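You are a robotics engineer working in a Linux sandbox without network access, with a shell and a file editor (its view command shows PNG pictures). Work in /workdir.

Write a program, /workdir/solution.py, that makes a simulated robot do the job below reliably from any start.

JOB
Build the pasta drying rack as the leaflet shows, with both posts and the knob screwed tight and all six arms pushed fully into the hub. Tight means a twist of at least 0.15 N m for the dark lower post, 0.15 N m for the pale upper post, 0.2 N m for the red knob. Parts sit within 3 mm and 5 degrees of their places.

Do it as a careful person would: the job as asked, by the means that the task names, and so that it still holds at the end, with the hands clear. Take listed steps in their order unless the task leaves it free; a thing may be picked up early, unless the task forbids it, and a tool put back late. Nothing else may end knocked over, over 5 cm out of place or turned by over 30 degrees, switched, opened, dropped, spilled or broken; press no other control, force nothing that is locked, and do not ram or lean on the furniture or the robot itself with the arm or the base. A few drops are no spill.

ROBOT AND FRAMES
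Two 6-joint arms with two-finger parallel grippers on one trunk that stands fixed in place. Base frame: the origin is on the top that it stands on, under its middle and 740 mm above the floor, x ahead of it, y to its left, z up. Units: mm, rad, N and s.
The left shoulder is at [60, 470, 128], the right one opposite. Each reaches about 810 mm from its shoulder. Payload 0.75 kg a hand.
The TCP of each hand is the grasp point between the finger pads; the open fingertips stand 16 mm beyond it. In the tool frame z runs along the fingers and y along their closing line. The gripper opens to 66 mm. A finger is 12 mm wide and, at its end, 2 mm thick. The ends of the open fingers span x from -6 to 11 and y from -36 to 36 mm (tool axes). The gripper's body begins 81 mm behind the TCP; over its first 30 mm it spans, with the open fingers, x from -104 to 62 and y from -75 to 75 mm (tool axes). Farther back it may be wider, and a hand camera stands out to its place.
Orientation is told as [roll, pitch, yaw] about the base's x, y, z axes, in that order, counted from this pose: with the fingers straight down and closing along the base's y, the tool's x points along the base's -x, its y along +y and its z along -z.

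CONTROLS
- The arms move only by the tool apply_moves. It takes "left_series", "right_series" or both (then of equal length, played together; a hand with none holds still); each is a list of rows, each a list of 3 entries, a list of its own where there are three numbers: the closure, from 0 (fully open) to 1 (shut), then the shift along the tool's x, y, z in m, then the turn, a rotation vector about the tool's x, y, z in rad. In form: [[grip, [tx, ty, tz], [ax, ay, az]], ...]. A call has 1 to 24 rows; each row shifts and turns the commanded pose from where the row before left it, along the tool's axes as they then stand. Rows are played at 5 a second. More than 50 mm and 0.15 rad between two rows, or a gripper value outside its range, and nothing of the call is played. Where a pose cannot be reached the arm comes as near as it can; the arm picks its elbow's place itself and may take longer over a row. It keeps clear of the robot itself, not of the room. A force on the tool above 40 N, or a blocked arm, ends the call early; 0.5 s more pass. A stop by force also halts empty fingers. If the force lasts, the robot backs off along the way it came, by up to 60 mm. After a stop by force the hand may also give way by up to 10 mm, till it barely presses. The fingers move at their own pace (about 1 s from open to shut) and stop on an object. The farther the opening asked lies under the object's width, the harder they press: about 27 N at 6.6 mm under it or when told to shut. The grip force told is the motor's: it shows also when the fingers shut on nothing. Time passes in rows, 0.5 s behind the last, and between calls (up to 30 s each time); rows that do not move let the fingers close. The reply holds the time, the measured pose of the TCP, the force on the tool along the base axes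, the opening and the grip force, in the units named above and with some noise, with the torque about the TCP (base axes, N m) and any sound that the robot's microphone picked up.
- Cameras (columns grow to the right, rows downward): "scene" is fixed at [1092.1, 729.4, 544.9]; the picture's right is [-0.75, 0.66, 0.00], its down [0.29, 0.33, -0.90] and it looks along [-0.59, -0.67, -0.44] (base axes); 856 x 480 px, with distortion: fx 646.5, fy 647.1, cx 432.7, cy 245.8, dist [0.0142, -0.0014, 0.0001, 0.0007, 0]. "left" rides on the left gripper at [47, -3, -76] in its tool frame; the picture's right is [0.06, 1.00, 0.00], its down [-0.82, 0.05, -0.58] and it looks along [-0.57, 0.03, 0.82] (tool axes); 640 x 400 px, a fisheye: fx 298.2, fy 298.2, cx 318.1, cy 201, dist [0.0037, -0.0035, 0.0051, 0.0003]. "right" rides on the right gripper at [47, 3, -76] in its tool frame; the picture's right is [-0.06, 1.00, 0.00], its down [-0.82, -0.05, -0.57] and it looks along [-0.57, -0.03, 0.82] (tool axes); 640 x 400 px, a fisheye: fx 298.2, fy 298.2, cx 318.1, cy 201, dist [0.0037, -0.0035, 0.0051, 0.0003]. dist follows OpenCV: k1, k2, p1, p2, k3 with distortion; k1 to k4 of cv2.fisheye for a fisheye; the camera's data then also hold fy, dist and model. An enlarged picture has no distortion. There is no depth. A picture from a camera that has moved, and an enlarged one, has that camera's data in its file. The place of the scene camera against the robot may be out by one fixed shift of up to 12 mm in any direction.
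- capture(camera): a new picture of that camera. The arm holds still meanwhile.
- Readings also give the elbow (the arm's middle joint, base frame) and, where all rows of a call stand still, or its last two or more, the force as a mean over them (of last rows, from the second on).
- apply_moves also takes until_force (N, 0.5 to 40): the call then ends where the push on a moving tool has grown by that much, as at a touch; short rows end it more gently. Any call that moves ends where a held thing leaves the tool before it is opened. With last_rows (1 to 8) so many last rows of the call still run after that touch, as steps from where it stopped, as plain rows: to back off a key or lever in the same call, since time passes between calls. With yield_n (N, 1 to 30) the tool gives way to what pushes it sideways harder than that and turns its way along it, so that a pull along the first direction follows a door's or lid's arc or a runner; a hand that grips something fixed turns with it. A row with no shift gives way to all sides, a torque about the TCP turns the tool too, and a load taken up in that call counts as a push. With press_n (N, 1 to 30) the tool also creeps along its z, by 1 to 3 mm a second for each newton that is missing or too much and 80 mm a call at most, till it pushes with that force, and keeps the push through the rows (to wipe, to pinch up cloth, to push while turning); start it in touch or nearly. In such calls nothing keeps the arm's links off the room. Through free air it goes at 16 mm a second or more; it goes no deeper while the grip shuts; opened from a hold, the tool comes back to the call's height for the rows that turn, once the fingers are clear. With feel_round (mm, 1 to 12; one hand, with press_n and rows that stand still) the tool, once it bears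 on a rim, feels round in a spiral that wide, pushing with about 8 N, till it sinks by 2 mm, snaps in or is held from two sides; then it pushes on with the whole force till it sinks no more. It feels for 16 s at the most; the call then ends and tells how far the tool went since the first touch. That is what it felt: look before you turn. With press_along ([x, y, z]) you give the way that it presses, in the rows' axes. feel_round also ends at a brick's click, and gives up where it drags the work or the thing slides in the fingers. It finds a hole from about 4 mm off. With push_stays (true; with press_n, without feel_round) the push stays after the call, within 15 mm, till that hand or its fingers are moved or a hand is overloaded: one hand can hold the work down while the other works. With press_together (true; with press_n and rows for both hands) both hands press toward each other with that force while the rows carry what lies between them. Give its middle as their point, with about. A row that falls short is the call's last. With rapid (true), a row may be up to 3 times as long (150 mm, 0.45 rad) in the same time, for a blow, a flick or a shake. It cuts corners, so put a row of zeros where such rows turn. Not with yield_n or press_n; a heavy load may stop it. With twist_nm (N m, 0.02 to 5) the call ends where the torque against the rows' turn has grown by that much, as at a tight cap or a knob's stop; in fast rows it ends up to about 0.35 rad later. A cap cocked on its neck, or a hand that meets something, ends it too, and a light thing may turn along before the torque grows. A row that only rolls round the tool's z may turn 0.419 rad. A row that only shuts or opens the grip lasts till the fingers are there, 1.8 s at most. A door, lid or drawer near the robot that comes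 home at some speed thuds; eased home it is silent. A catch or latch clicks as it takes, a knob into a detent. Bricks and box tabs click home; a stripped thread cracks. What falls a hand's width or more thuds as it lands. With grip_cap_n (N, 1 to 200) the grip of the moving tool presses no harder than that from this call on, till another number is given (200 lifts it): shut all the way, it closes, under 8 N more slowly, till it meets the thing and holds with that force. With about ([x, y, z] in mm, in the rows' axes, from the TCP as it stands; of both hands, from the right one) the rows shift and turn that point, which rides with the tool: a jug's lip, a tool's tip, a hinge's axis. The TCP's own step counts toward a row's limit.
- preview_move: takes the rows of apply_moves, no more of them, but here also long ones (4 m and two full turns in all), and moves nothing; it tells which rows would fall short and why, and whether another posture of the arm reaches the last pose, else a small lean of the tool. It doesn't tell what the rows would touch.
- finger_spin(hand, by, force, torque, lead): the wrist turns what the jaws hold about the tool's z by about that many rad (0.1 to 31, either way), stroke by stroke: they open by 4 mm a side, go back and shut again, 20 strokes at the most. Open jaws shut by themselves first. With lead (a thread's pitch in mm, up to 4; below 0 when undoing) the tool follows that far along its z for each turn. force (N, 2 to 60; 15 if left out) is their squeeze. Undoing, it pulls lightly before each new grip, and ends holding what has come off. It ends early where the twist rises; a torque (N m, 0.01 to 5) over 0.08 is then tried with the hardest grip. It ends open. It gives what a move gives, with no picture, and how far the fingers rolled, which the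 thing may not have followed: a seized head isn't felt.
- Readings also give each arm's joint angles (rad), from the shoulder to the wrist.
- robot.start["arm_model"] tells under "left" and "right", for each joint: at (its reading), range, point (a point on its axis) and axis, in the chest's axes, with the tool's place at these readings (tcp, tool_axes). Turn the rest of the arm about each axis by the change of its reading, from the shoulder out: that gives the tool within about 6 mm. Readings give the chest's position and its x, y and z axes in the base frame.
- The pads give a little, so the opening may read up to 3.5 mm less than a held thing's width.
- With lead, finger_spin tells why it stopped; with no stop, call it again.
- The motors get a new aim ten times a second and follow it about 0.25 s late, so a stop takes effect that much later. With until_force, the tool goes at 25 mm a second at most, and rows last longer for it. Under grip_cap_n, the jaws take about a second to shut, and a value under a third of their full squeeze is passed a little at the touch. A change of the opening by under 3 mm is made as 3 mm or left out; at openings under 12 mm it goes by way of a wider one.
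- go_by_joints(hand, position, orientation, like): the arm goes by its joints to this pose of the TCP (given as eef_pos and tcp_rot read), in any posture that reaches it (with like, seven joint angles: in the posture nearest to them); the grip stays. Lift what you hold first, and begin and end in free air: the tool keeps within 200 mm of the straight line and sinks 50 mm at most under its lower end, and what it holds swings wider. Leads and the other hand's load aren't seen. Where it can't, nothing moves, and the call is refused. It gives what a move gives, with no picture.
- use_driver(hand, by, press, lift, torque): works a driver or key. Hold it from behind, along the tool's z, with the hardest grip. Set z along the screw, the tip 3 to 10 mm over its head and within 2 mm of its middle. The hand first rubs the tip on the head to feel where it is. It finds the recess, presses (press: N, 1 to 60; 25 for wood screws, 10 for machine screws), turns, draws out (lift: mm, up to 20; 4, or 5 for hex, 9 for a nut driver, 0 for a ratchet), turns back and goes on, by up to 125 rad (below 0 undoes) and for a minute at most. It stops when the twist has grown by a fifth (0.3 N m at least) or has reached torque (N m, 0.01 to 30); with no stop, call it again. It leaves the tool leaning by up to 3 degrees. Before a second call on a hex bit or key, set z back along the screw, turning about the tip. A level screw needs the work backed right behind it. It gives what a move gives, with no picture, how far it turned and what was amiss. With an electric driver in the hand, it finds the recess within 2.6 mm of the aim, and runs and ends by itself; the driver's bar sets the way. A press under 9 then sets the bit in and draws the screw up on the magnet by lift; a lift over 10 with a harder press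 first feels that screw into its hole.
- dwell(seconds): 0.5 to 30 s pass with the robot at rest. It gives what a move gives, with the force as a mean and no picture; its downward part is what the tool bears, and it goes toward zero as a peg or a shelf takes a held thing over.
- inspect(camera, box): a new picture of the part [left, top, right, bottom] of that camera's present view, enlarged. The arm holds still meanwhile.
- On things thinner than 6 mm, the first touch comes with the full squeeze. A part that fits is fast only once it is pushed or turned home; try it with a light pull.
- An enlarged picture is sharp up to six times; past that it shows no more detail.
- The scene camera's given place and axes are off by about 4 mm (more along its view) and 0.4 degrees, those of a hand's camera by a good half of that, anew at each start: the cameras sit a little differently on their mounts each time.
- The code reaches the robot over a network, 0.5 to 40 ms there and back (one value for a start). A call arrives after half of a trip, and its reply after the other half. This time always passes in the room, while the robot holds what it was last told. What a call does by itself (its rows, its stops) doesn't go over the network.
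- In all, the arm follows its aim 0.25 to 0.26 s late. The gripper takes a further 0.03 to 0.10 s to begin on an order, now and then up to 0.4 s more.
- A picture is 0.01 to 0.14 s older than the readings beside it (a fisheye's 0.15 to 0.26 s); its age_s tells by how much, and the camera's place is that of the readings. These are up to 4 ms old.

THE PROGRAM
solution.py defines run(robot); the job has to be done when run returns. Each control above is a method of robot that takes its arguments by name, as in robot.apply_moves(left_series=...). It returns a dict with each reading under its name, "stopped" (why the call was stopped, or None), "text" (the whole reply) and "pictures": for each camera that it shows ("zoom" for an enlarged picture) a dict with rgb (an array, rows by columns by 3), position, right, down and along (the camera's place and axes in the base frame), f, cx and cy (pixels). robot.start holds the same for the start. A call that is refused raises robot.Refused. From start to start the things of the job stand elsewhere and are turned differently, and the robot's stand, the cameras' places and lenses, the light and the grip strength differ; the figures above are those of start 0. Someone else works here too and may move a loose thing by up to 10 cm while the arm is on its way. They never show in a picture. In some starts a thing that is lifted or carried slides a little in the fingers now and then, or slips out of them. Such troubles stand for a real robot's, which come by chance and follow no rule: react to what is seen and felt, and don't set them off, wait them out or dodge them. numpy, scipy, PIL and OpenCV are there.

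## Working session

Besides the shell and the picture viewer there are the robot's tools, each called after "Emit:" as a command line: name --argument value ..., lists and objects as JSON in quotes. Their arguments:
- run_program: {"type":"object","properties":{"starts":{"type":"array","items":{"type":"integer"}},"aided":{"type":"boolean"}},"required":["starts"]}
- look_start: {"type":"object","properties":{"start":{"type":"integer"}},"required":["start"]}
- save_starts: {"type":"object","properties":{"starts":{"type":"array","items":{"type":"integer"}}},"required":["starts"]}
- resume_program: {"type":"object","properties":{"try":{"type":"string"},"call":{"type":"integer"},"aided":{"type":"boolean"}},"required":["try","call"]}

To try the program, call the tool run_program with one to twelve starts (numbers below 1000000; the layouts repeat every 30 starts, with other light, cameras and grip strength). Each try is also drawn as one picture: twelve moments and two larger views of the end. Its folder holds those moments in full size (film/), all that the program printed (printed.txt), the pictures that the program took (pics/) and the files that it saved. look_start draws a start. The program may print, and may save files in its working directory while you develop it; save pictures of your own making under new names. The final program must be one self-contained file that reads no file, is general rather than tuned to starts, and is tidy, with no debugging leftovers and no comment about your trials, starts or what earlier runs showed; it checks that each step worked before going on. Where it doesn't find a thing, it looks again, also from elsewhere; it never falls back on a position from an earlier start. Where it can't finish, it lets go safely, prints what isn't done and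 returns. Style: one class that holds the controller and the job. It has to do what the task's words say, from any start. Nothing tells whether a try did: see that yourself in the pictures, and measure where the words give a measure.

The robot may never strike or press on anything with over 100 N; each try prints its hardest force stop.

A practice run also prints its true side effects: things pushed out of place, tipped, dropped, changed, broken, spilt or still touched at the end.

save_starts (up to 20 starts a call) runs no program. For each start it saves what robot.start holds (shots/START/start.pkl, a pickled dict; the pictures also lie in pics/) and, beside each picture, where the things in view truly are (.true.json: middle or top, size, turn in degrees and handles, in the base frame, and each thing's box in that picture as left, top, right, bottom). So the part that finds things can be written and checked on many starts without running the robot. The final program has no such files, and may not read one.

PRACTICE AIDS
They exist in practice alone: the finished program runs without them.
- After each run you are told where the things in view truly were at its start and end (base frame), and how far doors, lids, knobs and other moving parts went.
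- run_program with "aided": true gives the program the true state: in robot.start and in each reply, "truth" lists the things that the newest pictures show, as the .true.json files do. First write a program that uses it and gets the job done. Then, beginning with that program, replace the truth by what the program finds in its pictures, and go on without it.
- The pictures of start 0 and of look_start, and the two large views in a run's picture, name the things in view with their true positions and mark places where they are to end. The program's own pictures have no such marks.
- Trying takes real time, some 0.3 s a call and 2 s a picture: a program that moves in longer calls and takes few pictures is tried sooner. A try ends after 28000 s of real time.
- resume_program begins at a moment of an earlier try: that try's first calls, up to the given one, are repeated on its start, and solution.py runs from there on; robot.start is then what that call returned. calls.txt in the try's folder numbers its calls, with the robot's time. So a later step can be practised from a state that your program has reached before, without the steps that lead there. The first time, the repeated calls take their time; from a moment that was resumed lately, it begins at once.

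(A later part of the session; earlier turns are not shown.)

```bash
cd /workdir; cat src/p_rack.py src/r_job.py
```

```text
    # ------------------------------------------------------------ the place of the rack

    def site_cost(self, site):
        """How awkward the work on a rack at this site would be."""
        costs = [ease_at(arm, site + np.outer(heights, EZ)) for arm, heights in ((self.left, (200, 290)), (self.right, (100, 300)))]
        spokes = [ease_at(arm, [site + EZ * 227 + heading(rad(a)) * 130 * arm.side for a in (50, 110)]) for arm in self.arms]
        return np.minimum(np.r_[costs, spokes], 25).sum() + 6 * np.exp(-self.foot_room(site) / 15)

    def foot_room(self, site):
        """The gap between a foot at this site and the nearest thing that is not part of the rack."""
        gaps = [tray_distance(apply(inv(b.at), site)) if b.kind == "tray" else distance(b, site + EZ * 12)
                for b in self.parts + self.fixtures if b not in self.rack]
        return min(gaps + [700 - site[0]]) - SPAN["foot"][2]

    def best_sites(self):
        """Sites to which the foot has a free straight way, the best first, with what is gained by going there."""
        here = self.foot.at[:3, 3]
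        room = min(self.foot_room(here) - 1, 10)
        sites = [site for site in np.mgrid[350:540:20, -120:121:20, 0:1].reshape(3, -1).T + EZ * here[2]
                 if min(self.foot_room(here + (site - here) * s) for s in np.linspace(0.1, 1, 10)) > room]
        now = self.site_cost(here)
        return sorted(((now - self.site_cost(site), site) for site in sites), key=lambda pair: -pair[0])

    def place_foot(self):
        """Draws the foot by its stud to where both hands can work on the rack."""
        for _ in range(20):
            self.locate(self.foot)
            choices = [(gain, site) for gain, site in self.best_sites() if gain > 1.5]
            plans = (self.plan_drag(site) for _, site in choices[:8] + choices[8::6])
            plan = next((plan for plan in plans if plan is not None), None)
            if plan is None:
                return
            self.drag(*plan)

    def plan_drag(self, site):
        """A grasp of the foot's stud that takes it to a site, if it can by the push of one pad rather than by friction."""
        way = site - self.foot.at[:3, 3]
        options = [(arm, tool, cost - 6 * (unit(way) @ (self.foot.at @ tool)[:3, 1]) ** 2)
                   for arm in self.arms for tool, _, cost in grasps(self.foot)]
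        totals = [cost + joints_for(arm, np.array([backed(self.foot.at @ tool, 45)] + [
            shifted(self.foot.at @ tool, way * s) for s in np.linspace(0, 1, 6)]))[1].max() for arm, tool, cost in options]
        for i in np.argsort(totals)[:min(40, np.isfinite(totals).sum())]:
            arm, tool = options[i][0], self.foot.at @ options[i][1]
            ends = [backed(end, length) for end in (tool, shifted(tool, way)) for length in (0, 20, 45)]
            path = [shifted(tool, way * s) for s in np.linspace(0, 1, 8)]
            if (self.clearances(arm, joints_for(arm, np.array(ends[:3]))[0], 30).min() > 1.0
                    and self.clearances(arm, joints_for(arm, np.array(path + ends[3:]))[0], 30, without=self.rack).min() > 3):
                return Record(arm=arm, pose=options[i][1], width=8, opening=30), site
        return None

    def drag(self, grasp, site):
        arm, foot = grasp.arm, self.foot
        if self.grip(foot, grasp):
            start, way = arm.joints.at, site - foot.at[:3, 3]
            self.lower(arm, shifted(start, way), 8.0, 3)
            self.relax(arm)
            moved = (arm.joints.at - start)[:3, 3] * [1, 1, 0]
            self.set_fingers(arm, grasp.opening)
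            reset(foot.links[0], shifted(foot.at, moved))
            blur(foot.links[0], (6, 6, 0.5), (0.15, 0.15, 0))
            self.place_parts()
            self.back_off(arm, 40)
            self.sees(foot, [self.near_view(arm, foot), self.far_view(foot)])
        self.park(arm)

    # ------------------------------------------------------------ stacking and screwing

    def look_at_rack(self, arm, body):
        """Measures the rack's upper end anew, with the part that is on top. The rack may have slid and turned."""
        stack, state = self.rack[-3:], self.belief_now()
        for doubt, share in ((1.5, 0.5), (11.0, 0.5), (5.0, 0.0)):
            blur(self.foot.links[0], (doubt, doubt, 0.05), (0.03, 0.03, 0))
            if self.hub in stack:
                blur(self.hub.links[-1], 0.02, (0, 0, 2 * doubt))
            top = apply(body.at, [0, 0, SPAN[body.kind][1]])
            window = top + np.array([[x, y, z] for x in (-22, 22) for y in (-22, 22) for z in (-60, 35)])
            if (body in self.look(stack, [self.picture(arm.camera, window), self.picture(self.scene, window)])
                    and borne_out(body, share) and self.height_over_seat(body) > -1.0):
                return
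            self.go_back_to(state)
        raise RuntimeError(f"the {NAMES[body.kind]} is not seen on the rack")

    def height_over_seat(self, body):
        return (inv(self.foot.at) @ body.at)[2, 3] - SEATS[body.kind][0] - self.rise

    def sits_on_stud(self, body, hands=(), axes=np.eye(3)):
        """Looks whether a part that is out of the hand rests on the rack's stud, and if so counts it to the rack."""
        height = self.height_over_seat(body) if body in self.rack else THREADS[body.kind]
        self.rack = [b for b in self.rack if b is not body]
        self.forget(body)
        own = body.links[-1]
        reset(own, pose(EZ * (SEATS[body.kind][0] + self.rise + height), axes))
        blur(own, (0.3, 0.3, 1.5), (0.5, 0.5, (8 if hands else 20) * (body is self.hub)))
        blur(self.foot.links[0], (1.0, 1.0, 0.05), (0.03, 0.03, 0))
        body.links = [*self.foot.links, own]
        self.remember(body)
        seen = self.sees(body, [self.near_view(arm, body) for arm in hands] + [self.far_view(body)], self.rack[-2:])
        say('sits', seen, self.height_over_seat(body), own.at[:2, 3], np.degrees(own.at[:2, 2]))
        if seen and self.height_over_seat(body) < THREADS[body.kind] + 3:
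            self.rack.append(body)
        else:
            self.forget(body)
        return body in self.rack

    def set_on_stud(self, arm):
        """Lowers the load onto the rack's stud and lets go of it there."""
        body, name = arm.load, NAMES[arm.load.kind]
        seat, tip = np.array(SEATS[body.kind]) + self.rise
        rest, hold = seat + THREADS[body.kind], body.links[-1]
        for goals in seat_poses(body.kind):
            tools = self.foot.at @ goals @ inv(hold.at)
            costs = np.maximum(joints_for(arm, tools)[1], joints_for(arm, lifted(tools, tip + 16 - rest))[1])
            best = self.free_goal(arm, tools, costs, arm.opening + 14, [body])
            if best is not None:
                break
        else:
            self.lay_aside(arm)
            raise RuntimeError(f"the {name} cannot be brought to its place as it is held")
        axes = goals[best, :3, :3]

        def tool_at(height):
            return self.foot.at @ pose(EZ * height, axes) @ inv(hold.at)

        def look():
            if not self.look_at_load(arm, self.rack, helpers):
                raise RuntimeError(f"the {name} is not seen over its stud")

        self.travel(arm, self.solved(arm, tool_at(tip + 16)))
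        helpers = [arm.other] if self.look_on(arm.other, apply(self.foot.at, EZ * tip)) else []
        say('witness', len(helpers), chained(arm.other.camera.links)[:3, 3] - apply(self.foot.at, EZ * tip))
        for _ in range(5):
            for height in (tip + 5, tip + 3):
                look()
                self.slide(arm, tool_at(height), 5.0, 0.7, hold.at[:3, 3])
            say('hover', (inv(self.foot.at) @ body.at)[:3, 3], np.degrees(body.at[:2, 2]))
            self.lower(arm, tool_at(rest - 3))
            look()
            say('down', (inv(self.foot.at) @ body.at)[:3, 3], np.degrees(body.at[:2, 2]), arm.force)
            if self.height_over_seat(body) < rest - seat + min(2.5, (tip - rest) / 2):
                break
            self.slide(arm, lifted(arm.joints.at, tip + 8 - seat - self.height_over_seat(body)), 4.0)
        else:
            raise RuntimeError(f"the {name} does not go onto its stud")
        self.release(arm, arm.opening + 20)
        self.back_off(arm, 25)
        if not self.sits_on_stud(body, [arm, *helpers], axes):
            raise RuntimeError(f"the {name} did not stay on its stud")
        self.park_both()

    def mount(self, body):
        """Gets a part onto the rack from wherever it is."""
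        self.locate(self.foot)
        if self.knows(body) and body not in self.rack or not self.sits_on_stud(body):
            holder = next((arm for arm in self.arms if arm.load is body), None)
            if holder:
                self.look_at_load(holder)
            self.set_on_stud(holder or self.fetch(body, [self.foot.at @ goals for goals in seat_poses(body.kind)]))

    def plan_stroke(self, body):
        """The arm and the tool poses, from the part's collar, of the best clockwise stroke."""
        height, width = COLLARS[body.kind]
        collar, options = pose(apply(body.at, EZ * height)), []
        for arm in self.arms:
            q, costs = joints_for(arm, collar @ CONES)
            costs = np.maximum(costs, joints_for(arm, backed(collar @ CONES, 8))[1])
            for t, up in np.ndindex(costs.shape[:2]):
                usable = costs[t, up] < 5.5
                if usable.sum() > 5:
                    usable[usable] = self.clearances(arm, q[t, up, usable], width + 24, without=[body]) > 5
                joined = usable & np.roll(usable, 1) & (np.abs(q[t, up] - np.roll(q[t, up], 1, 0)).max(1) < 0.5)
                for first in np.flatnonzero(usable & ~joined):
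                    steps = (first + np.arange(STEPS)) % STEPS
                    steps = steps[:1 + np.argmin(np.r_[joined[steps[1:]], False])]
                    options.append(((len(steps) - 1) / (1 + TILTS[t] / 40), arm, CONES[t, up, steps]))
        worth, arm, tools = max(options, key=lambda option: option[0], default=(0, None, None))
        if worth < 2.5:
            raise RuntimeError(f"no hand can turn the {NAMES[body.kind]}")
        return arm, tools

    def hold_foot(self, arm, beside):
        """Presses a fingertip on the foot, clear of the other arm's postures; tells whether a way was found."""
        places = [pose(self.foot.at[:3, 3] + heading(rad(a) * arm.side) * 52 + EZ * 25) for a in range(40, 181, 20)]
        tools = (np.array(places)[:, None] @ backed(CONES[2:].reshape(-1, 4, 4), 13)).reshape(-1, 4, 4)
        tilts = np.arccos(-tools[:, 2, 2])
        apart = norm((backed(tools, 110) - self.foot.at)[:, :2, 3], axis=1)
        costs = np.maximum(joints_for(arm, lifted(tools, -15))[1], joints_for(arm, lifted(tools, 25))[1])
        costs += tilts ** 2 + 8 * np.exp(-apart / 50)
        order = np.argsort(costs)[:np.isfinite(costs).sum()]
        for some in (order[first:first + 20] for first in range(0, len(order), 20)):
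            room = np.min([self.clearances(arm, joints_for(arm, lifted(tools[some], z))[0], 0, None, [self.foot], beside)
                           for z in (0, 25)], axis=0)
            if room.max() > 11:
                tool = tools[some[np.argmax(room > 11)]]
                self.set_fingers(arm, 0.0)
                self.travel(arm, self.solved(arm, lifted(tool, 22)))
                self.slide(arm, lifted(tool, 6), 8.0, 3.0)
                self.lower(arm, lifted(tool, -16), 5.0)
                return True
        return False

    def turn_once(self, arm, tools, width, press):
        """Grips at the first of the tool poses, goes through the others pressing down, lets go and returns."""
        if norm((arm.joints.at - tools[0])[:3, 3]) > 2.2:
            self.slide(arm, tools[0], 6.0, 2.2)
        arm.asked = 0.0
        self.glide([(arm, list(self.solved(arm, tools[1:])))], 15.0, False, press)
        say('  end', arm.joints.at[:3, 3] - tools[-1][:3, 3], 'T', arm.torque, 'F', arm.force, arm.opening)
        if arm.opening < width / 2:
            raise RuntimeError("the fingers have lost the part that they were turning")
        arm.asked = width + 24
        self.glide([(arm, list(self.solved(arm, tools[::-1])))], 20.0)

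    def screw_tight(self, body):
        """Turns a part, stroke by stroke, till it goes down no more and the fingers have slipped on it. Near the seat
        the strokes are short, as slipping fingers walk off the part."""
        height, width = COLLARS[body.kind]
        arm, stroke = self.plan_stroke(body)
        say('stroke', arm.name, len(stroke), np.degrees(np.arccos(-stroke[0][2, 2])))

        def tools():
            poses = pose(apply(body.at, EZ * height)) @ stroke
            poses = poses[np.isfinite(joints_for(arm, poses)[1])]
            if len(poses) < max(3, len(stroke) / 2):
                raise RuntimeError(f"the {NAMES[body.kind]} has got out of reach")
            return poses

        arm.asked = width + 24
        self.travel(arm, self.solved(arm, backed(tools()[0], 8)))
        self.look_at_rack(arm, body)
        held = self.hold_foot(arm.other, self.solved(arm, tools())[::2])
        say('held', held, arm.other.force, arm.other.joints.at[:3, 3])
        if held:
            self.look_at_rack(arm, body)
        gap, driven, earlier = self.height_over_seat(body), 0.0, []
        while gap > 1.5 or not any(driven - then > 0.9 and before - gap < 0.45 for then, before in earlier):
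            if driven > THREADS[body.kind] + 5:
                raise RuntimeError(f"the {NAMES[body.kind]} does not go down its thread")
            earlier.append((driven, gap))
            steps = max(int((gap - 0.9) / PITCH * STEPS), STEPS // 4)
            for _ in range(np.clip(steps // (len(stroke) - 1), 1, 3 if held else 1)):
                poses = tools()[:steps + 1]
                self.turn_once(arm, poses, width, 4.5 * (gap - driven + earlier[-1][0] > THREADS[body.kind] - 1.8))
                driven += PITCH * (len(poses) - 1) / STEPS
            blur(body.links[-1], (0.1, 0.1, 2.0), (0.1, 0.1, 0))
            self.look_at_rack(arm, body)
            gap = max(self.height_over_seat(body), gap - driven + earlier[-1][0] - 0.4)
            say('gap %.2f' % (driven - earlier[-1][0]), gap, self.foot.at[:3, 3], body.links[-1].at[:2, 3], np.degrees(body.links[-1].at[:2, 2]))
        say('twist', body.kind, measure(self, arm, tools()[:11], width, body))
        if held:
            self.slide(arm.other, lifted(arm.other.joints.at, 25), 6.0)
        self.park(arm.other)
        self.park(arm)

    def add_to_rack(self, body):
        self.mount(body)
        if body is not self.hub:
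            self.screw_tight(body)

    # ------------------------------------------------------------ the job

    def withdraw(self, let_go):
        """After a mishap: notes what has slipped out of the hands, and takes them out of the way. They keep what they
        hold, and stay with a wooden arm that is in its hole, unless they are to let go."""
        for arm in self.arms:
            self.call("dwell", seconds=0.5)
            if arm.load and not self.holds(arm):
                body = arm.load
                self.release(arm, 30)
                self.forget(body)
            elif arm.load in self.dowels and not arm.inside and norm(self.tip_in_hole(arm.load, arm.hole)) < 15:
                self.lower(arm, shifted(arm.joints.at, self.hole_way(arm.hole) * 15), 5.0)
                self.look_at_hub([arm], 2.5)
            elif not arm.load and arm.asked < 1 and arm.opening > 5:
                self.set_fingers(arm, arm.opening + 20)
            if arm.inside and let_go:
                self.relax(arm)
                self.leave_in_hole(arm)
        self.park_both()
        for arm in (arm for arm in self.arms if arm.load and let_go):
            self.lay_aside(arm)

    def persist(self, step, *arguments, tries=6):
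        """Does a step, and begins it anew after a mishap, every other time with empty hands."""
        for attempt in range(tries):
            try:
                if attempt:
                    self.withdraw(attempt % 2 == 0)
                return step(*arguments)
            except RuntimeError as trouble:
                say('TROUBLE', step.__name__, trouble, traceback.format_exc()[-900:] if attempt < 2 else '')
                if attempt == tries - 1:
                    raise

    def steps(self):
        """Does the leaflet's steps one by one, and yields after each."""
        self.survey()
        self.persist(self.place_foot)
        for body in (self.dark, self.pale, self.hub, self.knob):
            self.persist(self.add_to_rack, body)
            self.rise += self.height_over_seat(body)
            say('DONE', body.kind, self.rise, tt(self, body.kind), checkpoint(self, body.kind))
            yield
        first = self.persist(self.face_rack)
        for pair in range(3):
            self.left.hole, self.right.hole = (first + pair) % 6, (first + pair + 3) % 6
            say('PAIR', self.left.hole, np.degrees(azimuth(self.hole_way(self.left.hole))), *yaws(self))
            self.persist(self.add_pair, pair == 2, tries=2)
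            say('PAIR DONE', pair, dow(self))
            yield

    def build(self):
        undone = ["the dark post", "the pale post", "the hub", "the knob", "arms 1 and 2", "arms 3 and 4", "arms 5 and 6"]
        try:
            for _ in self.steps():
                undone.pop(0)
            print("The drying rack is built.")
        except RuntimeError as trouble:
            print(f"Stopped, as {trouble}. Not fitted: {', '.join(undone)}.")
            try:
                self.withdraw(True)
            except RuntimeError as trouble:
                print(f"The hands are not clear, as {trouble}.")
```

```bash
cd /workdir; cat src/n_handle.py src/l_look.py
```

```text
    # ------------------------------------------------------------ taking and setting down

    def plan_grasp(self, arm, body, goals, way=15 * EZ):
        """The easiest free grasp of a part that also brings it to one of the goal poses, coming from that far beside
        it, with the hand's camera looking along that way; or None."""
        poses, widths, costs = (np.array(column) for column in zip(*grasps(body)))
        tools = body.at @ poses
        costs = costs + np.max([joints_for(arm, t)[1] for t in (tools, backed(tools, 45), lifted(tools, 25))], axis=0)
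        usable = np.flatnonzero(np.isfinite(costs))
        if not len(usable) or not len(goals):
            return None
        ends = goals[None] @ poses[usable, None]
        later = np.maximum(joints_for(arm, ends)[1], joints_for(arm, pose(way) @ ends)[1])
        later[ends[..., :3, 0] @ (way * [1, 1, 0]) < 0] = np.inf
        total = costs[usable] + later.min(1)
        for i in np.argsort(total)[:min(250, np.isfinite(total).sum())]:
            g = usable[i]
            opening = self.free_opening(arm, body, tools[g], widths[g])
            if opening and self.free_goal(arm, ends[i], later[i], widths[g] + 14, [body], 4) is not None:
                return Record(arm=arm, pose=poses[g], width=widths[g], opening=opening, cost=total[i])
        return None

    def free_opening(self, arm, body, tool, width):
        """An opening with which the fingers can get to a grasp and close there without meeting anything, or None."""
        way, best = joints_for(arm, np.array([backed(tool, length) for length in (0, 8, 18, 30, 45)]))[0], None
        for gap in np.minimum(width + np.arange(0, 25, 6), FULL_OPENING):
            if self.clearances(arm, way[:1], gap, without=[body])[0] < 1.4:
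                break
            if gap > width + 5 and self.clearances(arm, way, gap).min() > 1.4:
                best = gap
        return best if best and best >= min(width + 12, FULL_OPENING) else None

    def free_goal(self, arm, tools, costs, opening, without, most=40):
        """The index of the cheapest of the tool poses at which the hand is clear and can draw back, or None."""
        for i in np.argsort(costs)[:min(most, np.isfinite(costs).sum())]:
            way = joints_for(arm, np.array([tools[i], backed(tools[i], 20)]))[0]
            if self.clearances(arm, way, opening, without=without).min() > 2.0:
                return i
        return None

    def near_view(self, arm, *bodies):
        return self.picture(arm.camera, np.vstack([apply(b.at, skin(b.kind)) for b in bodies]), 14.0)

    def far_view(self, *bodies):
        return self.picture(self.scene, np.vstack([apply(b.at, skin(b.kind)) for b in bodies]), 14.0)

    def unsettle(self, body, shift, turn_by):
        """Allows for a loose part having been shifted and turned on what it rests on."""
        on_side = abs(body.at[2, 2]) < 0.9
        rock, tilt = (0.25 * shift, 0.25 * turn_by) if on_side else (0.1, 0.1)
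        own, spin = body.links[-1], turn_by * (on_side or body.kind in ("hub", "tray"))
        blur(own, (shift, shift, rock), (tilt, tilt, spin), about=apply(own.at @ inv(body.at), middle(body)))

    def take_stock(self):
        """Checks the loose things against new pictures, and seeks those that are not where they were. What is not found
        elsewhere is still taken to be in its old place."""
        self.park_both()
        far, fixed = self.far_views(), [*self.rack, *self.spokes.values(), self.left.load, self.right.load]
        for things in (self.trays, [self.foot, self.dark, self.pale, self.hub, self.knob, *self.dowels]):
            doubted = []
            for body in (b for b in things if self.knows(b) and b not in fixed):
                self.unsettle(body, 0.7, 0.4)
                if not self.sees(body, far) and body.support[:, 1].max() >= 25:
                    doubted.append((body, body.links))
            for body, _ in doubted:
                self.forget(body)
            for body in (b for b in things if not self.knows(b)):
                self.find(body, far)
                say('sought', body.kind, self.knows(body), middle(body))
            for body, links in (pair for pair in doubted if not self.knows(pair[0])):
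                body.links = links
                self.remember(body)

    def locate(self, body):
        """Measures a loose part anew. If it is not where it was, all cameras seek it."""
        if self.knows(body):
            self.unsettle(body, 3.0, 3.0)
            view = self.far_view(body)
            seen = self.sees(body, [view])
            if seen and borne_out(body, 0.8) and body is not self.knob or self.find(body, [view], keep=seen):
                return
        self.forget(body)
        self.take_stock()
        if self.knows(body):
            return
        far, side = self.far_views() + self.far_views((150, 360)), np.sign(body.at[1, 3])
        if self.find(body, far, tries=16):
            return
        for arm in sorted((arm for arm in self.arms if not arm.load), key=lambda arm: -arm.side * side):
            for q in self.lookouts(arm):
                if self.clearances(arm, [q], arm.asked)[0] > 20 and self.route(arm, q):
                    self.travel(arm, q)
                    if self.find(body, [self.picture(arm.camera)], far):
                        self.park(arm)
                        return
            self.park(arm)
        raise RuntimeError(f"the {NAMES[body.kind]} is not to be found")

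    def grip(self, body, grasp):
        """Closes the fingers on a part; tells whether they hold it."""
        arm = grasp.arm
        arm.asked = grasp.opening
        self.travel(arm, self.solved(arm, backed(body.at @ grasp.pose, 45)))
        for gap, doubt in ((14, 4.0), (0, 1.0)):
            before = middle(body)
            self.unsettle(body, doubt, doubt)
            if not self.sees(body, [self.near_view(arm, body)]):
                self.unsettle(body, 5.0, 3.0)
                near, far = self.picture(arm.camera), self.far_view(body)
                if not (self.sees(body, [near, far]) and self.sees(body, [near])):
                    self.find(body, [near], [far])
                    return False
            way = joints_for(arm, np.array([backed(body.at @ grasp.pose, length) for length in (0, 14)]))
            if norm(middle(body) - before) > 14 or not np.isfinite(way[1]).all():
                return False
            self.slide(arm, backed(body.at @ grasp.pose, gap), 8.0, 1.2)
        self.set_fingers(arm, 0.0)
        if not grasp.width - 5 < arm.opening < grasp.width + 3:
            self.set_fingers(arm, grasp.opening)
            self.back_off(arm, 40)
            return False
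        return True

    def attach(self, arm, body):
        """The closing fingers centre a part between them and turn its axis parallel to the pads."""
        hold, own = inv(arm.joints.at) @ body.at, body.links[-1]
        axis, point = hold[:3, 2], pinched(hold)
        hold = shifted(turned(hold, swing(axis, unit(axis * [1, 0, 1])), point), -EY * point[1])
        reset(own, hold)
        blur(own, (1.2, 0.4, 1.2), (1.0, 2.0, 1.0), about=np.zeros(3))
        body.links, arm.load = [arm.joints, own], body
        self.place_parts()

    def holds(self, arm):
        return arm.load is not None and arm.opening > 5.0

    def release(self, arm, opening, parent=None):
        """Opens the fingers; the part stays where it is, on its own or as a part of the parent."""
        body, own = arm.load, arm.load.links[-1]
        reset(own, body.at if parent is None else inv(parent.at) @ body.at)
        body.links, arm.load, arm.inside = [own] if parent is None else [*parent.links, own], None, False
        self.set_fingers(arm, opening)

    def look_at_load(self, arm, rack=(), helpers=()):
        """Measures how a part sits in the fingers, in which it may have slid, and the rack under it, also with the
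        helping hands' cameras. Tells whether they were seen."""
        body = arm.load
        for shift, tilt in ((0.7, 1.0), (5.0, 8.0), (8.0, 16.0)):
            blur(body.links[-1], (shift, 0.1, shift), (0.2 * tilt, tilt, 0.2 * tilt), about=np.zeros(3))
            if rack:
                blur(self.foot.links[0], (shift, shift, 0.05), (0.03, 0.03, 0))
            points = np.vstack([apply(b.at, skin(b.kind)) for b in (body, *rack[-1:])])
            points = points[points[:, 2] > body.at[2, 3] - 75] if rack else points
            views = [self.picture(camera, points, 14.0) for camera in [hand.camera for hand in (arm, *helpers)] + [self.scene]]
            if not self.holds(arm):
                raise RuntimeError(f"the {NAMES[body.kind]} slipped out of the fingers")
            seen = self.look([body, *rack], views)
            if body in seen and len(seen) > bool(rack):
                return True
        return False

    def take(self, body, grasp):
        """Grips and lifts a part; tells whether the fingers got it."""
        arm = grasp.arm
        if not self.grip(body, grasp):
            self.park(arm)
            return False
        self.attach(arm, body)
        self.slide(arm, lifted(arm.joints.at, 25), 5.0)
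        self.look_at_load(arm)
        return True

    def best_grasp(self, body, goals, way, arms):
        plans = [plan for plan in (self.plan_grasp(arm, body, goals, way) for arm in arms) if plan]
        return min(plans, key=lambda plan: plan.cost, default=None)

    def free_rests(self, body, arms):
        """Some poses, each with its rolls, in which a part would lie clear of everything and near one of the arms."""
        others, rests = [b for b in self.parts + self.fixtures if b is not body], []
        for arm in arms:
            for place in np.mgrid[250:560:25, -475:476:25, 0:1].reshape(3, -1).T:
                toward = (arm.shoulder - place)[:2]
                for angle in rad(np.arange(-90, 91, 30)) if 230 < norm(toward) < 560 else ():
                    at = shifted(lying(body.kind, azimuth(toward) + angle), place + EZ * floor_under(others, place))
                    rests.append((at, abs(norm(toward) - 380) / 8))
        poses, costs = (np.array(column) for column in zip(*rests))
        points = skin(body.kind) @ poses[:, :3, :3].swapaxes(1, 2) + poses[:, None, :3, 3]
        points[..., 2] = points[..., 2].min(1, keepdims=True) + 12
        room = np.min([distance(b, points).min(1) for b in others], axis=0)
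        best = []
        for at in (poses[i] for i in np.argsort(costs - np.minimum(room, 45)) if room[i] > 11):
            if len(best) < 28 and all(norm(at[:3, 3] - old[:3, 3]) > 70 or at[:3, 2] @ old[:3, 2] < 0.95 for old in best):
                best.append(at)
        return [spun(at, 6 if body is self.hub else 24) for at in best]

    def plan_transfer(self, body, goals, way, arms):
        """A grasp and the poses on the table from which the part can then be brought to one of the goals; or None."""
        options = []
        for rests in self.free_rests(body, arms):
            first = self.best_grasp(body, rests, 15 * EZ, [arm for arm in self.arms if not arm.load])
            body.at = rests[0]
            second = first and self.best_grasp(body, goals, way, arms)
            self.place_parts()
            options += [(first.cost + second.cost, first, rests)] if second else []
            if len(options) == 5:
                break
        return min(options, key=lambda option: option[0])[1:] if options else None

    def fetch(self, body, choices, way=15 * EZ, arms=None):
        """Picks a part up so that it can be brought to a goal pose, from the first of several sets that allows it, and
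        returns the arm that holds it. A part that lies awkwardly is first laid down in a better way."""
        arms = arms or self.arms
        self.take_stock()
        for _ in range(6):
            self.locate(body)
            grasp = next(filter(None, (self.best_grasp(body, goals, way, arms) for goals in choices)), None)
            say('grasp', body.kind, grasp and (grasp.arm.name, round(grasp.cost, 1), grasp.width, grasp.opening, round(np.degrees(np.arccos(-grasp.pose[2, 2]))), inv(grasp.pose)[:3, 3], (body.at @ grasp.pose)[2, :3]))
            if grasp:
                if self.take(body, grasp):
                    return grasp.arm
                continue
            transfer = self.plan_transfer(body, choices[-1], way, arms)
            say('transfer', transfer and (transfer[0].arm.name, round(transfer[0].cost, 1), round(np.degrees(np.arccos(-transfer[0].pose[2, 2]))), transfer[1][0][:3, 3], transfer[1][0][:3, 2]))
            if not transfer:
                self.forget(body)
            elif self.take(body, transfer[0]):
                self.put_down(transfer[0].arm, transfer[1])
        raise RuntimeError(f"the {NAMES[body.kind]} cannot be picked up")

    def put_down(self, arm, goals):
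        """Lays the load down at the handiest of the goal poses."""
        body, width = arm.load, arm.opening
        tools = goals @ inv(body.links[-1].at)
        costs = np.maximum(joints_for(arm, tools)[1], joints_for(arm, lifted(tools, 15))[1])
        best = self.free_goal(arm, tools, costs + 2 * np.abs(tools[:, 2, 1]), width + 14, [body], 150)
        if best is None:
            raise RuntimeError(f"there is no free place for the {NAMES[body.kind]}")
        self.travel(arm, self.solved(arm, lifted(tools[best], 15)))
        self.look_at_load(arm)
        tool = goals[best] @ inv(body.links[-1].at)
        self.slide(arm, lifted(tool, 4), 5.0, 1.2)
        self.lower(arm, lifted(tool, -2.0))
        self.release(arm, width + 16)
        reset(body.links[-1], goals[best])
        allow_for_rest(body, 5.0)
        self.back_off(arm, 20)
        self.park(arm)

    def lay_aside(self, arm):
        self.put_down(arm, np.vstack(self.free_rests(arm.load, [arm])))

    def lower(self, arm, tool, stride=2.5, times=1):
        """Slides toward a pose against some resistance, harder each time, but learns nothing lasting from that."""
        lead = arm.lead
        for _ in range(times):
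            if self.glide([(arm, self.line(arm, tool))], stride):
                break
        arm.lead = lead

    # ------------------------------------------------------------ looking

    def make_camera(self, name, carriers, carrier_pose, shift, tilt):
        lens = make_view(self.robot.start["pictures"][name])
        mount = link(inv(carrier_pose) @ lens.told, self.belief)
        blur(mount, shift, tilt)
        return Record(name=name, links=carriers + [mount], lens=lens, table=table_colour(lens))

    def picture(self, camera, points=None, border=6.0):
        """A camera's whole picture, or an enlarged one of the points with a border (mm); None if they are out of it."""
        if points is None:
            view = make_view(self.call("capture", camera=camera.name)["pictures"][camera.name])
            if camera.table is None:
                camera.table = table_colour(view)
        else:
            box = self.box_round(camera, points, border)
            if box is None:
                return None
            view = make_view(self.call("inspect", camera=camera.name, box=box)["pictures"]["zoom"])
        view.links = camera.links
        return read_picture(view, self.scene.table if camera.table is None else camera.table)

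    @staticmethod
    def box_round(camera, points, border):
        lens, at = camera.lens, chained(camera.links)
        pixels = project(lens, at, points)
        shown = in_picture(lens, pixels) & (unit(points - at[:3, 3]) @ at[:3, 2] > 0.55)
        if shown.mean() < 0.15:
            return None
        size = np.array(lens.rgb.shape[1::-1], float)
        low, high = pixels[shown].min(0), pixels[shown].max(0)
        extent = high - low + 2 * border * lens.focal / np.median(norm(points[shown] - at[:3, 3], axis=1))
        if lens.model == "fisheye":
            extent = np.full(2, np.clip(extent.max(), 100, 340))
        else:
            extent = size * np.clip((extent / size).max(), 1 / 6, 1)
        corner = np.clip((low + high - extent) / 2, 0, size - extent)
        return np.r_[corner, corner + extent].round().astype(int).tolist()

    def belief_now(self):
        """Allows for what the arms' errors may have become since the last look; returns the belief's state then."""
        for arm in self.arms:
            let_wander(arm.joints, 0.95 * np.exp(-norm((arm.q - arm.last_seen) * [1, 1, 1, 1, 1, 0.3]) / 0.7))
            arm.last_seen = arm.q.copy()
        for camera in (self.scene, self.left.camera, self.right.camera):
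            blur(camera.links[-1], 0.04, 0.005)
        return snapshot(self.belief)

    def go_back_to(self, state):
        restore(self.belief, state)
        self.place_parts()

    def look(self, bodies, views):
        """Fits the bodies to the views, leaving out those that the views contradict; returns those that were seen."""
        views, bodies, state = [view for view in views if view is not None], list(bodies), self.belief_now()
        while bodies and views:
            fit(self.belief, views, bodies, self.screens())
            doubted = [b for b in bodies if not confirmed(b) and b.support[:, 1].max() >= 14]
            if not doubted:
                return [b for b in bodies if confirmed(b)]
            worst = min(doubted, key=lambda b: b.support[:, 0].sum() / (b.support[:, 1].sum() + 40))
            bodies.remove(worst)
            self.go_back_to(state)
        return []

    def sees(self, body, views, with_them=()):
        return body in self.look([body, *with_them], views)

    @staticmethod
    def fingers(arm):
        return [part("finger", arm.joints, link(pose([0, side * arm.opening / 2, 0], np.diag([1, side, 1])))) for side in (-1, 1)]

    def screens(self):
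        """All that is known to stand in the cameras' way."""
        return self.parts + self.fixtures + self.fingers(self.left) + self.fingers(self.right)

    def calibrate_mount(self, arm):
        """The fingertips in the hand's own picture tell where its camera sits."""
        fingers = self.fingers(arm)
        tips = np.vstack([apply(finger.at, FINGERTIP) for finger in fingers])
        return len(self.look(fingers, [self.picture(arm.camera, tips)])) == 2

    def find(self, body, swept, others=(), tries=8, keep=False):
        """Seeks a thing wherever it may rest in the swept views; the other views help to check it. If it is not found,
        it counts as lost, unless it is to be kept where it was."""
        links, present = body.links, [body.at] * self.knows(body)
        self.forget(body)
        known, views = self.parts + self.fixtures, [view for view in [*swept, *others] if view is not None]
        state, best = snapshot(self.belief), (0.0, None)
        for at in present + guesses([view for view in swept if view is not None], body.kind, known, tries):
            reset(body.links[0], at)
            body.at = at
            allow_for_rest(body, 10.0)
            fit(self.belief, views, [body], known)
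            good, shown = body.support.sum(0)
            gain, points = np.sum([colour_gain(view, body, known) for view in views], axis=0)
            score = good / (shown + 10) * gain / (points + 10)
            free = all(distance(other, middle(body)) > 2 for other in known
                       if other not in self.rack[1:] and (other.kind != "tray" or body.kind == "tray"))
            if confirmed(body) and free and good > 0.5 * shown and score > max(best[0], 0.35):
                best = (score, snapshot(self.belief))
            self.go_back_to(state)
        if best[1] is not None:
            restore(self.belief, best[1])
        elif keep:
            body.links = links
        else:
            return False
        self.remember(body)
        return True

    def remember(self, body):
        (self.parts if body.kind in NAMES else self.fixtures).append(body)
        self.place_parts()

    def forget(self, body):
        body.links = body.links[-1:]
        self.parts, self.fixtures = ([b for b in things if b is not body] for things in (self.parts, self.fixtures))

    def knows(self, body):
        return body in self.parts + self.fixtures

    def lookouts(self, arm):
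        """Postures from which a hand's camera overlooks its half of the table."""
        places = [(340, 420, 250, 0, -10), (410, 300, 235, -60, -12), (500, 470, 220, -120, 12), (400, 400, 215, 45, 0)]
        return [inverse(arm, pose([x, y * arm.side, z], turn(EZ * rad(yaw * arm.side)) @ turn(EY * rad(pitch)) @ DOWN))[0]
                for x, y, z, yaw, pitch in places]

    def look_on(self, arm, point):
        """Takes a free hand to where its camera sees a point past the other arm, and across the scene camera's line of
        sight; tells whether there is such a place."""
        mount, beside = arm.camera.links[-1].at[:3, 3], unit((chained(self.scene.links)[:3, 3] - point) * [1, 1, 0])
        tools, costs = [], []
        for yaw in (yaw for yaw in rad(np.arange(0, 360, 12)) if abs(heading(yaw) @ beside) < 0.8):
            for slope, pitch in rad([(20, 20), (20, 35), (30, 10), (30, 25), (40, 15)]):
                axes, way = turn(EZ * yaw) @ turn(-EY * pitch) @ DOWN, heading(yaw) * np.cos(slope) - EZ * np.sin(slope)
                for length in (220, 270, 330):
                    tools.append(pose(point - way * length - axes @ mount, axes))
                    costs.append(4 * (way @ beside) ** 2 + length / 120 + 2 * slope)
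        postures, reach = joints_for(arm, np.array(tools))
        blocks, radii = arm_points(arm.other, arm.other.q, arm.other.opening)
        marks = point + np.outer([-25, 0, 15], EZ)
        for i in np.argsort(costs + reach)[:np.isfinite(reach).sum()]:
            eye = apply(tools[i], mount)
            rays = np.linspace(marks, np.tile(eye, (3, 1)), 30)[3:].reshape(-1, 3)
            if ((cKDTree(rays).query(blocks)[0] > radii + 12).all() and not hidden(marks, eye, self.fixtures).any()
                    and self.clearances(arm, [postures[i]], FULL_OPENING)[0] > 35):
                arm.asked = FULL_OPENING
                self.travel(arm, postures[i])
                return True
        return False

    def far_views(self, depth=(300, 690)):
        """The scene camera's enlarged pictures of the table's whole width, between two values of x."""
        return [self.picture(self.scene, np.array([[x, y, z] for x in depth for y in stretch for z in (0, 110)], float))
                for stretch in ((130, 480), (-170, 170), (-480, -130))]

    def survey(self):
        """Finds everything on the table. Seeing the same things from all sides also tells each arm's errors."""
        for arm in self.arms:
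            self.take_bearings(arm)
            self.calibrate_mount(arm)
            self.park(arm)
        whole, far = self.picture(self.scene), self.far_views()
        landmarks = [self.foot, *self.trays, self.leaflet]
        for body in landmarks:
            self.find(body, [whole], far)
        for arm in self.arms:
            for index, q in enumerate(self.lookouts(arm)):
                self.travel(arm, q)
                view = self.picture(arm.camera)
                trays = [b for b in self.trays if self.knows(b) and b.at[1, 3] * arm.side > 0]
                self.look(trays + [b for b in self.parts if index > 0 and (b.kind != "arm" or index > 1)], [view])
                for body in landmarks[:3] + [self.dark, self.hub, self.knob, self.pale] * (index > 0):
                    if not self.knows(body):
                        self.find(body, [view], far)
                for tray in trays * (index == 1):
                    self.lay_dowels(tray, [view, *far])
            self.park(arm)
        if self.find(self.leaflet, [whole], far):
            self.left.leaflet = self.right.leaflet = self.leaflet

    def lay_dowels(self, tray, views):
        """Expects a wooden arm in each of a tray's cradles."""
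        dowels = [b for b in self.dowels if not self.knows(b)][:3]
        for x, dowel in zip(CRADLES_X, dowels):
            reset(dowel.links[0], pose([x, 0, CRADLE_Z], frame(EY, EZ)))
            blur(dowel.links[0], (1.0, 5.0, 0.3), (0.2, 0.2, 0.7))
            dowel.links = tray.links + dowel.links
            self.remember(dowel)
        self.look(dowels, views)
```

```bash
cd /workdir; cat scratch/pushv.py scratch/pushstat.py; cat exp/e25.py exp/common.py; python3 scratch/pushstat.py 2>&1 | tail -50
```

```text
exec(open('/workdir/tools/off.py').read())
import re
run=sys.argv[1]; a,b=map(int,sys.argv[2:4]); yaw=float(sys.argv[4])
R=rec(run); w=heading(rad(yaw)); s=np.cross(EZ,w); M=np.array([w,s,EZ])
txt={int(re.match(r'\[(\d+)\]',l).group(1)):l for l in open('/workdir/runs/%s/log.txt'%run) if re.match(r'\[\d+\] push ',l)}
p0={}
for d in R[a-1:b]:
    if 'left_eef_pos' not in d: continue
    out=[]
    for h,sg in(('left',-1),('right',1)):
        p=np.array(d[h+'_eef_pos']); p0.setdefault(h,p); m=M*np.array([sg,1,1])[:,None]
        out+=[h[0],'pos',(m@(p-p0[h])).round(1),'F',(-m@np.array(d[h+'_ft_force'])).round(0)]
    print(d['n'],txt.get(d['n'],'')[11:25].split(']')[0],*out,'t%.0f'%d['time_s'])
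import re,glob,numpy as np
num=r'-?\d+\.?\d*'
for f in sorted(glob.glob('runs/030_*/log.txt'))+sorted(glob.glob('runs/029_*/log.txt')):
    L=open(f).read().split('\n'); out=[]; cur=None
    for l in L:
        if '] left in' in l:
            v=[float(x) for x in re.findall(num,l.split('depth')[1].replace('off80',''))]; cur=dict(d0=v[:2],o0=v[2:6],rows=[])
        elif '] push [' in l and cur is not None:
            v=[float(x) for x in re.findall(num,l.split('push')[1])]; cur['rows'].append(v)
        elif '] pushed' in l and cur and cur['rows']:
            v=[float(x) for x in re.findall(num,l.split('depth')[1].replace('off80',''))]; R=np.array(cur['rows'])
            lev=[]
            for k in (0,1):
                need=18.4-cur['d0'][k]; g=R[:,2+k]; i=np.flatnonzero(g>g[-1]-1.2)
                lev.append('%2.0f'%R[i[0],:2].max() if need>2 else ' -')
            out.append('%s/%s d%.1f/%.1f b%.1f/%.1f'%(*lev,v[0],v[1],np.hypot(*v[2:4]),np.hypot(*v[4:6])))
        elif 'CHECKPOINT pair' in l: out.append('|')
    print(f[5:17].replace('start',''),' '.join(out))
def main(robot):
    global OVERLAY
    c=RackBuilder(robot); n=start_number(robot); say('start',n); OVERLAY=True
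    c.build(); say('END',dow(c),*yaws(c))
def from_truth(c,robot,rng=np.random.default_rng(0)):
    T=robot.start['truth']; T=T['things'] if isinstance(T,dict) else T
    for b in truth_bodies(T):
        at=shifted(b.at,np.r_[rng.normal(0,1,2),0])
        c.add_body(b.kind,at,(6,6,0.3),(0.1,0.1,2 if b.kind in('arm','hub','tray') else 0))
    for side in (1,-1):
        D=sorted([b for b in c.parts if b.kind=='arm' and b.at[1,3]*side>0],key=lambda b:b.at[0,3])
        if len(D)==3 and not any(b.kind=='tray' and b.at[1,3]*side>0 for b in c.fixtures):
            x=unit((D[2].at-D[0].at)[:3,3]*[1,1,0]); c.add_body('tray',pose(D[1].at[:3,3]*[1,1,0]-46*x,frame(EZ,x)),(6,6,0.3),(0.1,0.1,2))
    for t in T:
        if 'leaflet' in t['name']:
            R=turn(EZ*rad(wrap(t['yaw']-90,180))); c.add_body('leaflet',pose(np.r_[t['centre'][:2],0]+R[:,0]*96.5,R),0,0)
    return T
def report(c):
    for a in c.arms: say(a.name,'off',np.degrees(a.joints.errors[:6]),'wan',np.degrees(a.joints.errors[6:]),'sd',np.degrees(np.sqrt(np.diag(c.belief.covariance)[a.joints.index][:6])),'mount',a.camera.links[-1].at[:3,3])
def get(c,kind): return [b for b in c.parts if b.kind==kind][0]
def prelude(robot):
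    c=RackBuilder(robot); T=from_truth(c,robot)
    for a in c.arms: c.take_bearings(a); c.calibrate_mount(a); c.park(a)
    things=c.parts+[b for b in c.fixtures if b.kind=='tray']
    V=[c.picture(c.scene,np.array([[x,y,z] for x in(330,690) for y in ys for z in (0,60)],float)) for ys in ((130,450),(-130,130),(-450,-130))]
    c.look(things,V)
    for a in c.arms:
        for q in c.lookouts(a): c.travel(a,q); c.look(things,[c.picture(a.camera)])
        c.park(a)
    report(c); return c

def tt(c,word):
    t=[t for t in truth(c) if word in t['name']]
    return [(x['centre'],x['yaw'],x['tilt'],x['foot_top_z']) for x in t]
def st(c,a,*w): say(*w,'tool',a.joints.at[:3,3],'z',a.joints.at[:3,2],'q6 %.2f'%a.q[5],'F',a.force,'T',a.torque,'open',a.opening,a.squeeze)

STARTS={0: [334, 253, 274, 389, -625, 207], 1: [368, 254, 220, 344, -86, 219], 2: [362, 389, 296, 392, -619, 206], 3: [307, 331, 333, 290, 3, 218], 4: [352, 226, 252, 373, -656, 209], 5: [288, 303, 349, 396, -610, 205], 6: [314, 164, 266, 345, -80, 219], 7: [312, 168, 252, 366, -666, 206], 8: [399, 430, 248, 394, -614, 206], 9: [270, 763, 270, 371, -659, 206], 10: [396, 327, 249, 397, -605, 208], 11: [205, 696, 294, 380, -643, 210], 12: [430, 384, 221, 347, -70, 219], 13: [316, 275, 323, 400, -601, 205], 14: [386, 320, 253, 384, -635, 206], 15: [348, 233, 220, 335, -116, 219], 16: [290, 302, 350, 348, -64, 218], 17: [232, 786, 260, 392, -620, 209], 18: [303, 289, 343, 286, -53, 273], 19: [373, 296, 252, 385, -634, 206]}
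def dow(c):
    T=tt(c,'arm'); H=tt(c,'hub')
    if not H: return 'nohub'
    h=np.array(H[0][0]); return 'hub',H[0],[('r %.1f az %.0f'%(norm((t[0]-h)[:2]),np.degrees(azimuth(t[0]-h))),t[0][2],t[3]) for t in T if t[0][2]>100],'low',[t[0] for t in T if t[0][2]<18]
def dow(c):
    T=tt(c,'arm'); H=tt(c,'hub')
    if not H: return 'nohub'
    h=np.array(H[0][0]); out=[]
    for t in T:
        if t[0][2]>100:
            d=np.array(t[0])-h; az=azimuth(d); off=wrap(az-rad(H[0][1]),rad(60))
            out.append('az%.0f r%.1f lat%.1f z%.0f yaw%.0f t%d'%(np.degrees(az),norm(d[:2]),off*norm(d[:2]),t[0][2],wrap(t[1]-H[0][1],60),t[2]))
    return 'hub %s | '%(H[0][:3],)+' | '.join(out)+' low %s'%[t[0] for t in T if t[0][2]<18]
def start_number(robot):
    return min(STARTS,key=lambda k:norm(np.array(STARTS[k])-np.r_[robot.start['left_eef_pos'],robot.start['right_eef_pos']]))
def watch(c,f=None):
    if f is not None: return ''
    holes=[a.hole for a in c.arms]; w=c.hole_way(holes[0])
    return ' '.join(str(x) for x in ('hub',c.hub.at[:3,3].round(1),'yaw %.1f'%np.degrees(azimuth(w)),'depth',np.array([c.tip_in_hole(c.spokes[k],k)[2] for k in holes]).round(1),'off80',*[np.array([m@np.cross(EZ,c.hole_way(k)),m[2]]).round(1) for k in holes for m in [-c.on_spoke(k,80)[1]]],'|F|',[round(float(norm(a.force))) for a in c.arms]))
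MEASURE=False
def measure(c,arm,poses,width,body):
    if not MEASURE: return ''
    out=[]; Q=c.solved(arm,poses)
    for shut in (False,True):
        c.slide(arm,poses[0],6.0,2.2); T=[]
        if shut: c.set_fingers(arm,0.0)
        for k in range(2,len(Q),2):
            if c.play([(arm,c.paced(arm,arm.aim,[Q[j]+arm.lead+np.sign(Q[j]-Q[j-1])*FRICTION_BAND for j in (k-1,k)],45.0))]): break
            T.append(arm.torque[2]+np.cross((arm.joints.at-body.at)[:3,3],arm.force)[2]/1000)
        grip=arm.squeeze; arm.asked=width+24; c.glide([(arm,list(Q[k::-1]))],20.0); out.append(T)
    n=min(map(len,out)); d=np.array(out[1][:n])-out[0][:n]
    return 'grip %.0f free %s diff %s mean %.2f'%(grip,np.array(out[0]),d,d.mean())
def yaws(c):
    T=truth(c); y=[next((t['yaw'] for t in T if w in t['name']),np.nan) for w in ('foot','dark','pale','hub','knob')]
    return 'yaws',y,'rel',[float(wrap(b-a,360)) for a,b in zip(y,y[1:])],'knob-pale',float(wrap(y[4]-y[2],360))
030_100 21/21 d18.4/18.3 b1.7/0.8 | 24/24 d18.6/13.2 b0.5/2.8  -/ 6 d19.3/14.5 b0.6/4.7  -/ 6 d19.3/16.1 b0.8/4.0 | 24/21 d18.2/18.6 b3.2/1.8 |
030_101 
030_104 27/24 d17.9/18.3 b2.2/1.8 | 24/21 d12.9/18.7 b3.3/1.1 27/ - d15.4/18.4 b2.3/2.1 18/ - d17.1/18.4 b1.9/2.2 | 15/15 d18.5/18.6 b3.0/0.9 |
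030_106 24/21 d18.9/18.0 b2.7/1.3 | 30/27 d19.2/14.2 b2.3/2.4  -/12 d19.1/18.6 b1.8/3.6 | 21/21 d18.9/18.3 b0.4/1.4 |
030_107 18/24 d18.7/18.4 b0.9/2.1 | 21/15 d18.5/18.5 b2.4/2.8 | 18/18 d18.5/18.7 b1.3/2.1 |
030_109 27/21 d18.0/18.0 b2.0/2.4 | 18/18 d18.1/17.9 b2.7/1.6 | 18/15 d17.9/17.8 b3.1/2.4 |
030_38/ 21/18 d18.4/17.7 b2.4/2.6 | 21/15 d18.5/17.9 b3.2/2.4 | 21/18 d18.6/17.7 b2.3/2.4 |
030_61/ 21/27 d18.7/17.7 b1.8/2.4 | 18/27 d18.8/18.6 b1.4/0.5 | 18/27 d19.0/18.3 b1.0/1.1 |
030_66/ 24/27 d17.7/18.5 b1.9/1.0 | 24/24 d17.9/18.2 b3.1/2.3 | 24/24 d18.0/18.2 b1.9/1.9 |
030_67/ 21/21 d18.1/18.3 b3.3/2.2 |  -/27 d18.7/19.0 b3.7/1.8 | 21/21 d18.1/18.3 b2.9/1.5 | 15/15 d18.4/18.3 b2.1/2.0 |  -/ 6 d18.4/18.5 b1.5/3.7 |
030_92/ 24/24 d18.0/18.0 b2.5/1.9 | 18/18 d18.1/18.2 b3.3/1.8 | 30/30 d18.1/16.9 b2.0/1.7  -/ - d18.2/18.3 b1.9/2.4 |
030_95/ 15/12 d18.3/18.5 b2.7/2.0 |  -/ - d18.5/18.5 b1.4/1.7 |
029_38/ 21/18 d18.6/18.5 b2.4/1.5 | 24/24 d18.5/17.8 b3.3/1.9 | 21/27 d12.4/18.5 b3.7/1.6 21/ - d16.7/18.4 b2.2/2.5  -/ - d17.7/18.7 b2.4/1.5 |
029_60/ 18/27 d18.6/18.3 b2.1/1.1 | 18/18 d18.6/17.9 b3.1/2.3 | 21/18 d18.6/18.1 b2.4/1.2 |
029_61/ 21/27 d18.4/17.8 b0.9/1.8 | 24/18 d18.6/11.4 b1.1/2.6  -/ 6 d18.5/13.0 b0.7/3.8  -/27 d18.5/17.9 b1.8/3.0 |
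029_63/ 18/24 d18.6/18.5 b1.6/2.2 | 18/21 d18.8/18.5 b1.9/1.9 | 18/24 d18.9/18.8 b2.1/2.3 |
029_64/ 24/24 d18.6/12.0 b0.6/4.5  -/ 6 d19.0/13.7 b0.5/5.3  -/27 d18.9/18.8 b1.1/3.2 | 18/18 d18.0/18.8 b1.8/1.0 | 27/21 d18.4/14.1 b1.5/3.1  -/ 6 d18.4/17.1 b1.3/3.7 |
029_66/ 21/27 d18.4/18.3 b2.3/2.9 | 18/24 d18.0/18.2 b2.3/1.4 |
029_67/ 
029_69/ 18/24 d18.6/18.8 b0.8/2.3 | 21/ 6 d18.4/18.9 b2.9/2.8 | 24/18 d18.3/18.9 b2.2/1.9 |
029_72/ 21/27 d18.1/18.8 b1.1/1.9 | 15/ 6 d18.5/18.9 b2.2/2.3 | 21/21 d18.4/19.1 b1.0/2.7 |
029_73/ 24/27 d18.5/18.3 b1.8/1.9 | 30/15 d18.2/18.4 b1.2/1.7 | 27/18 d18.1/14.5 b2.1/3.5  -/ 6 d18.5/18.4 b1.9/3.0 |
029_75/ 18/18 d18.8/18.3 b2.9/1.4 | 18/27 d18.6/18.3 b3.4/1.4 |  -/27 d18.3/18.6 b1.4/1.2 |
029_78/ 21/24 d18.1/18.2 b1.7/1.9 | 18/18 d18.1/18.3 b3.4/1.6 | 15/15 d18.2/18.2 b2.6/3.2 |
```

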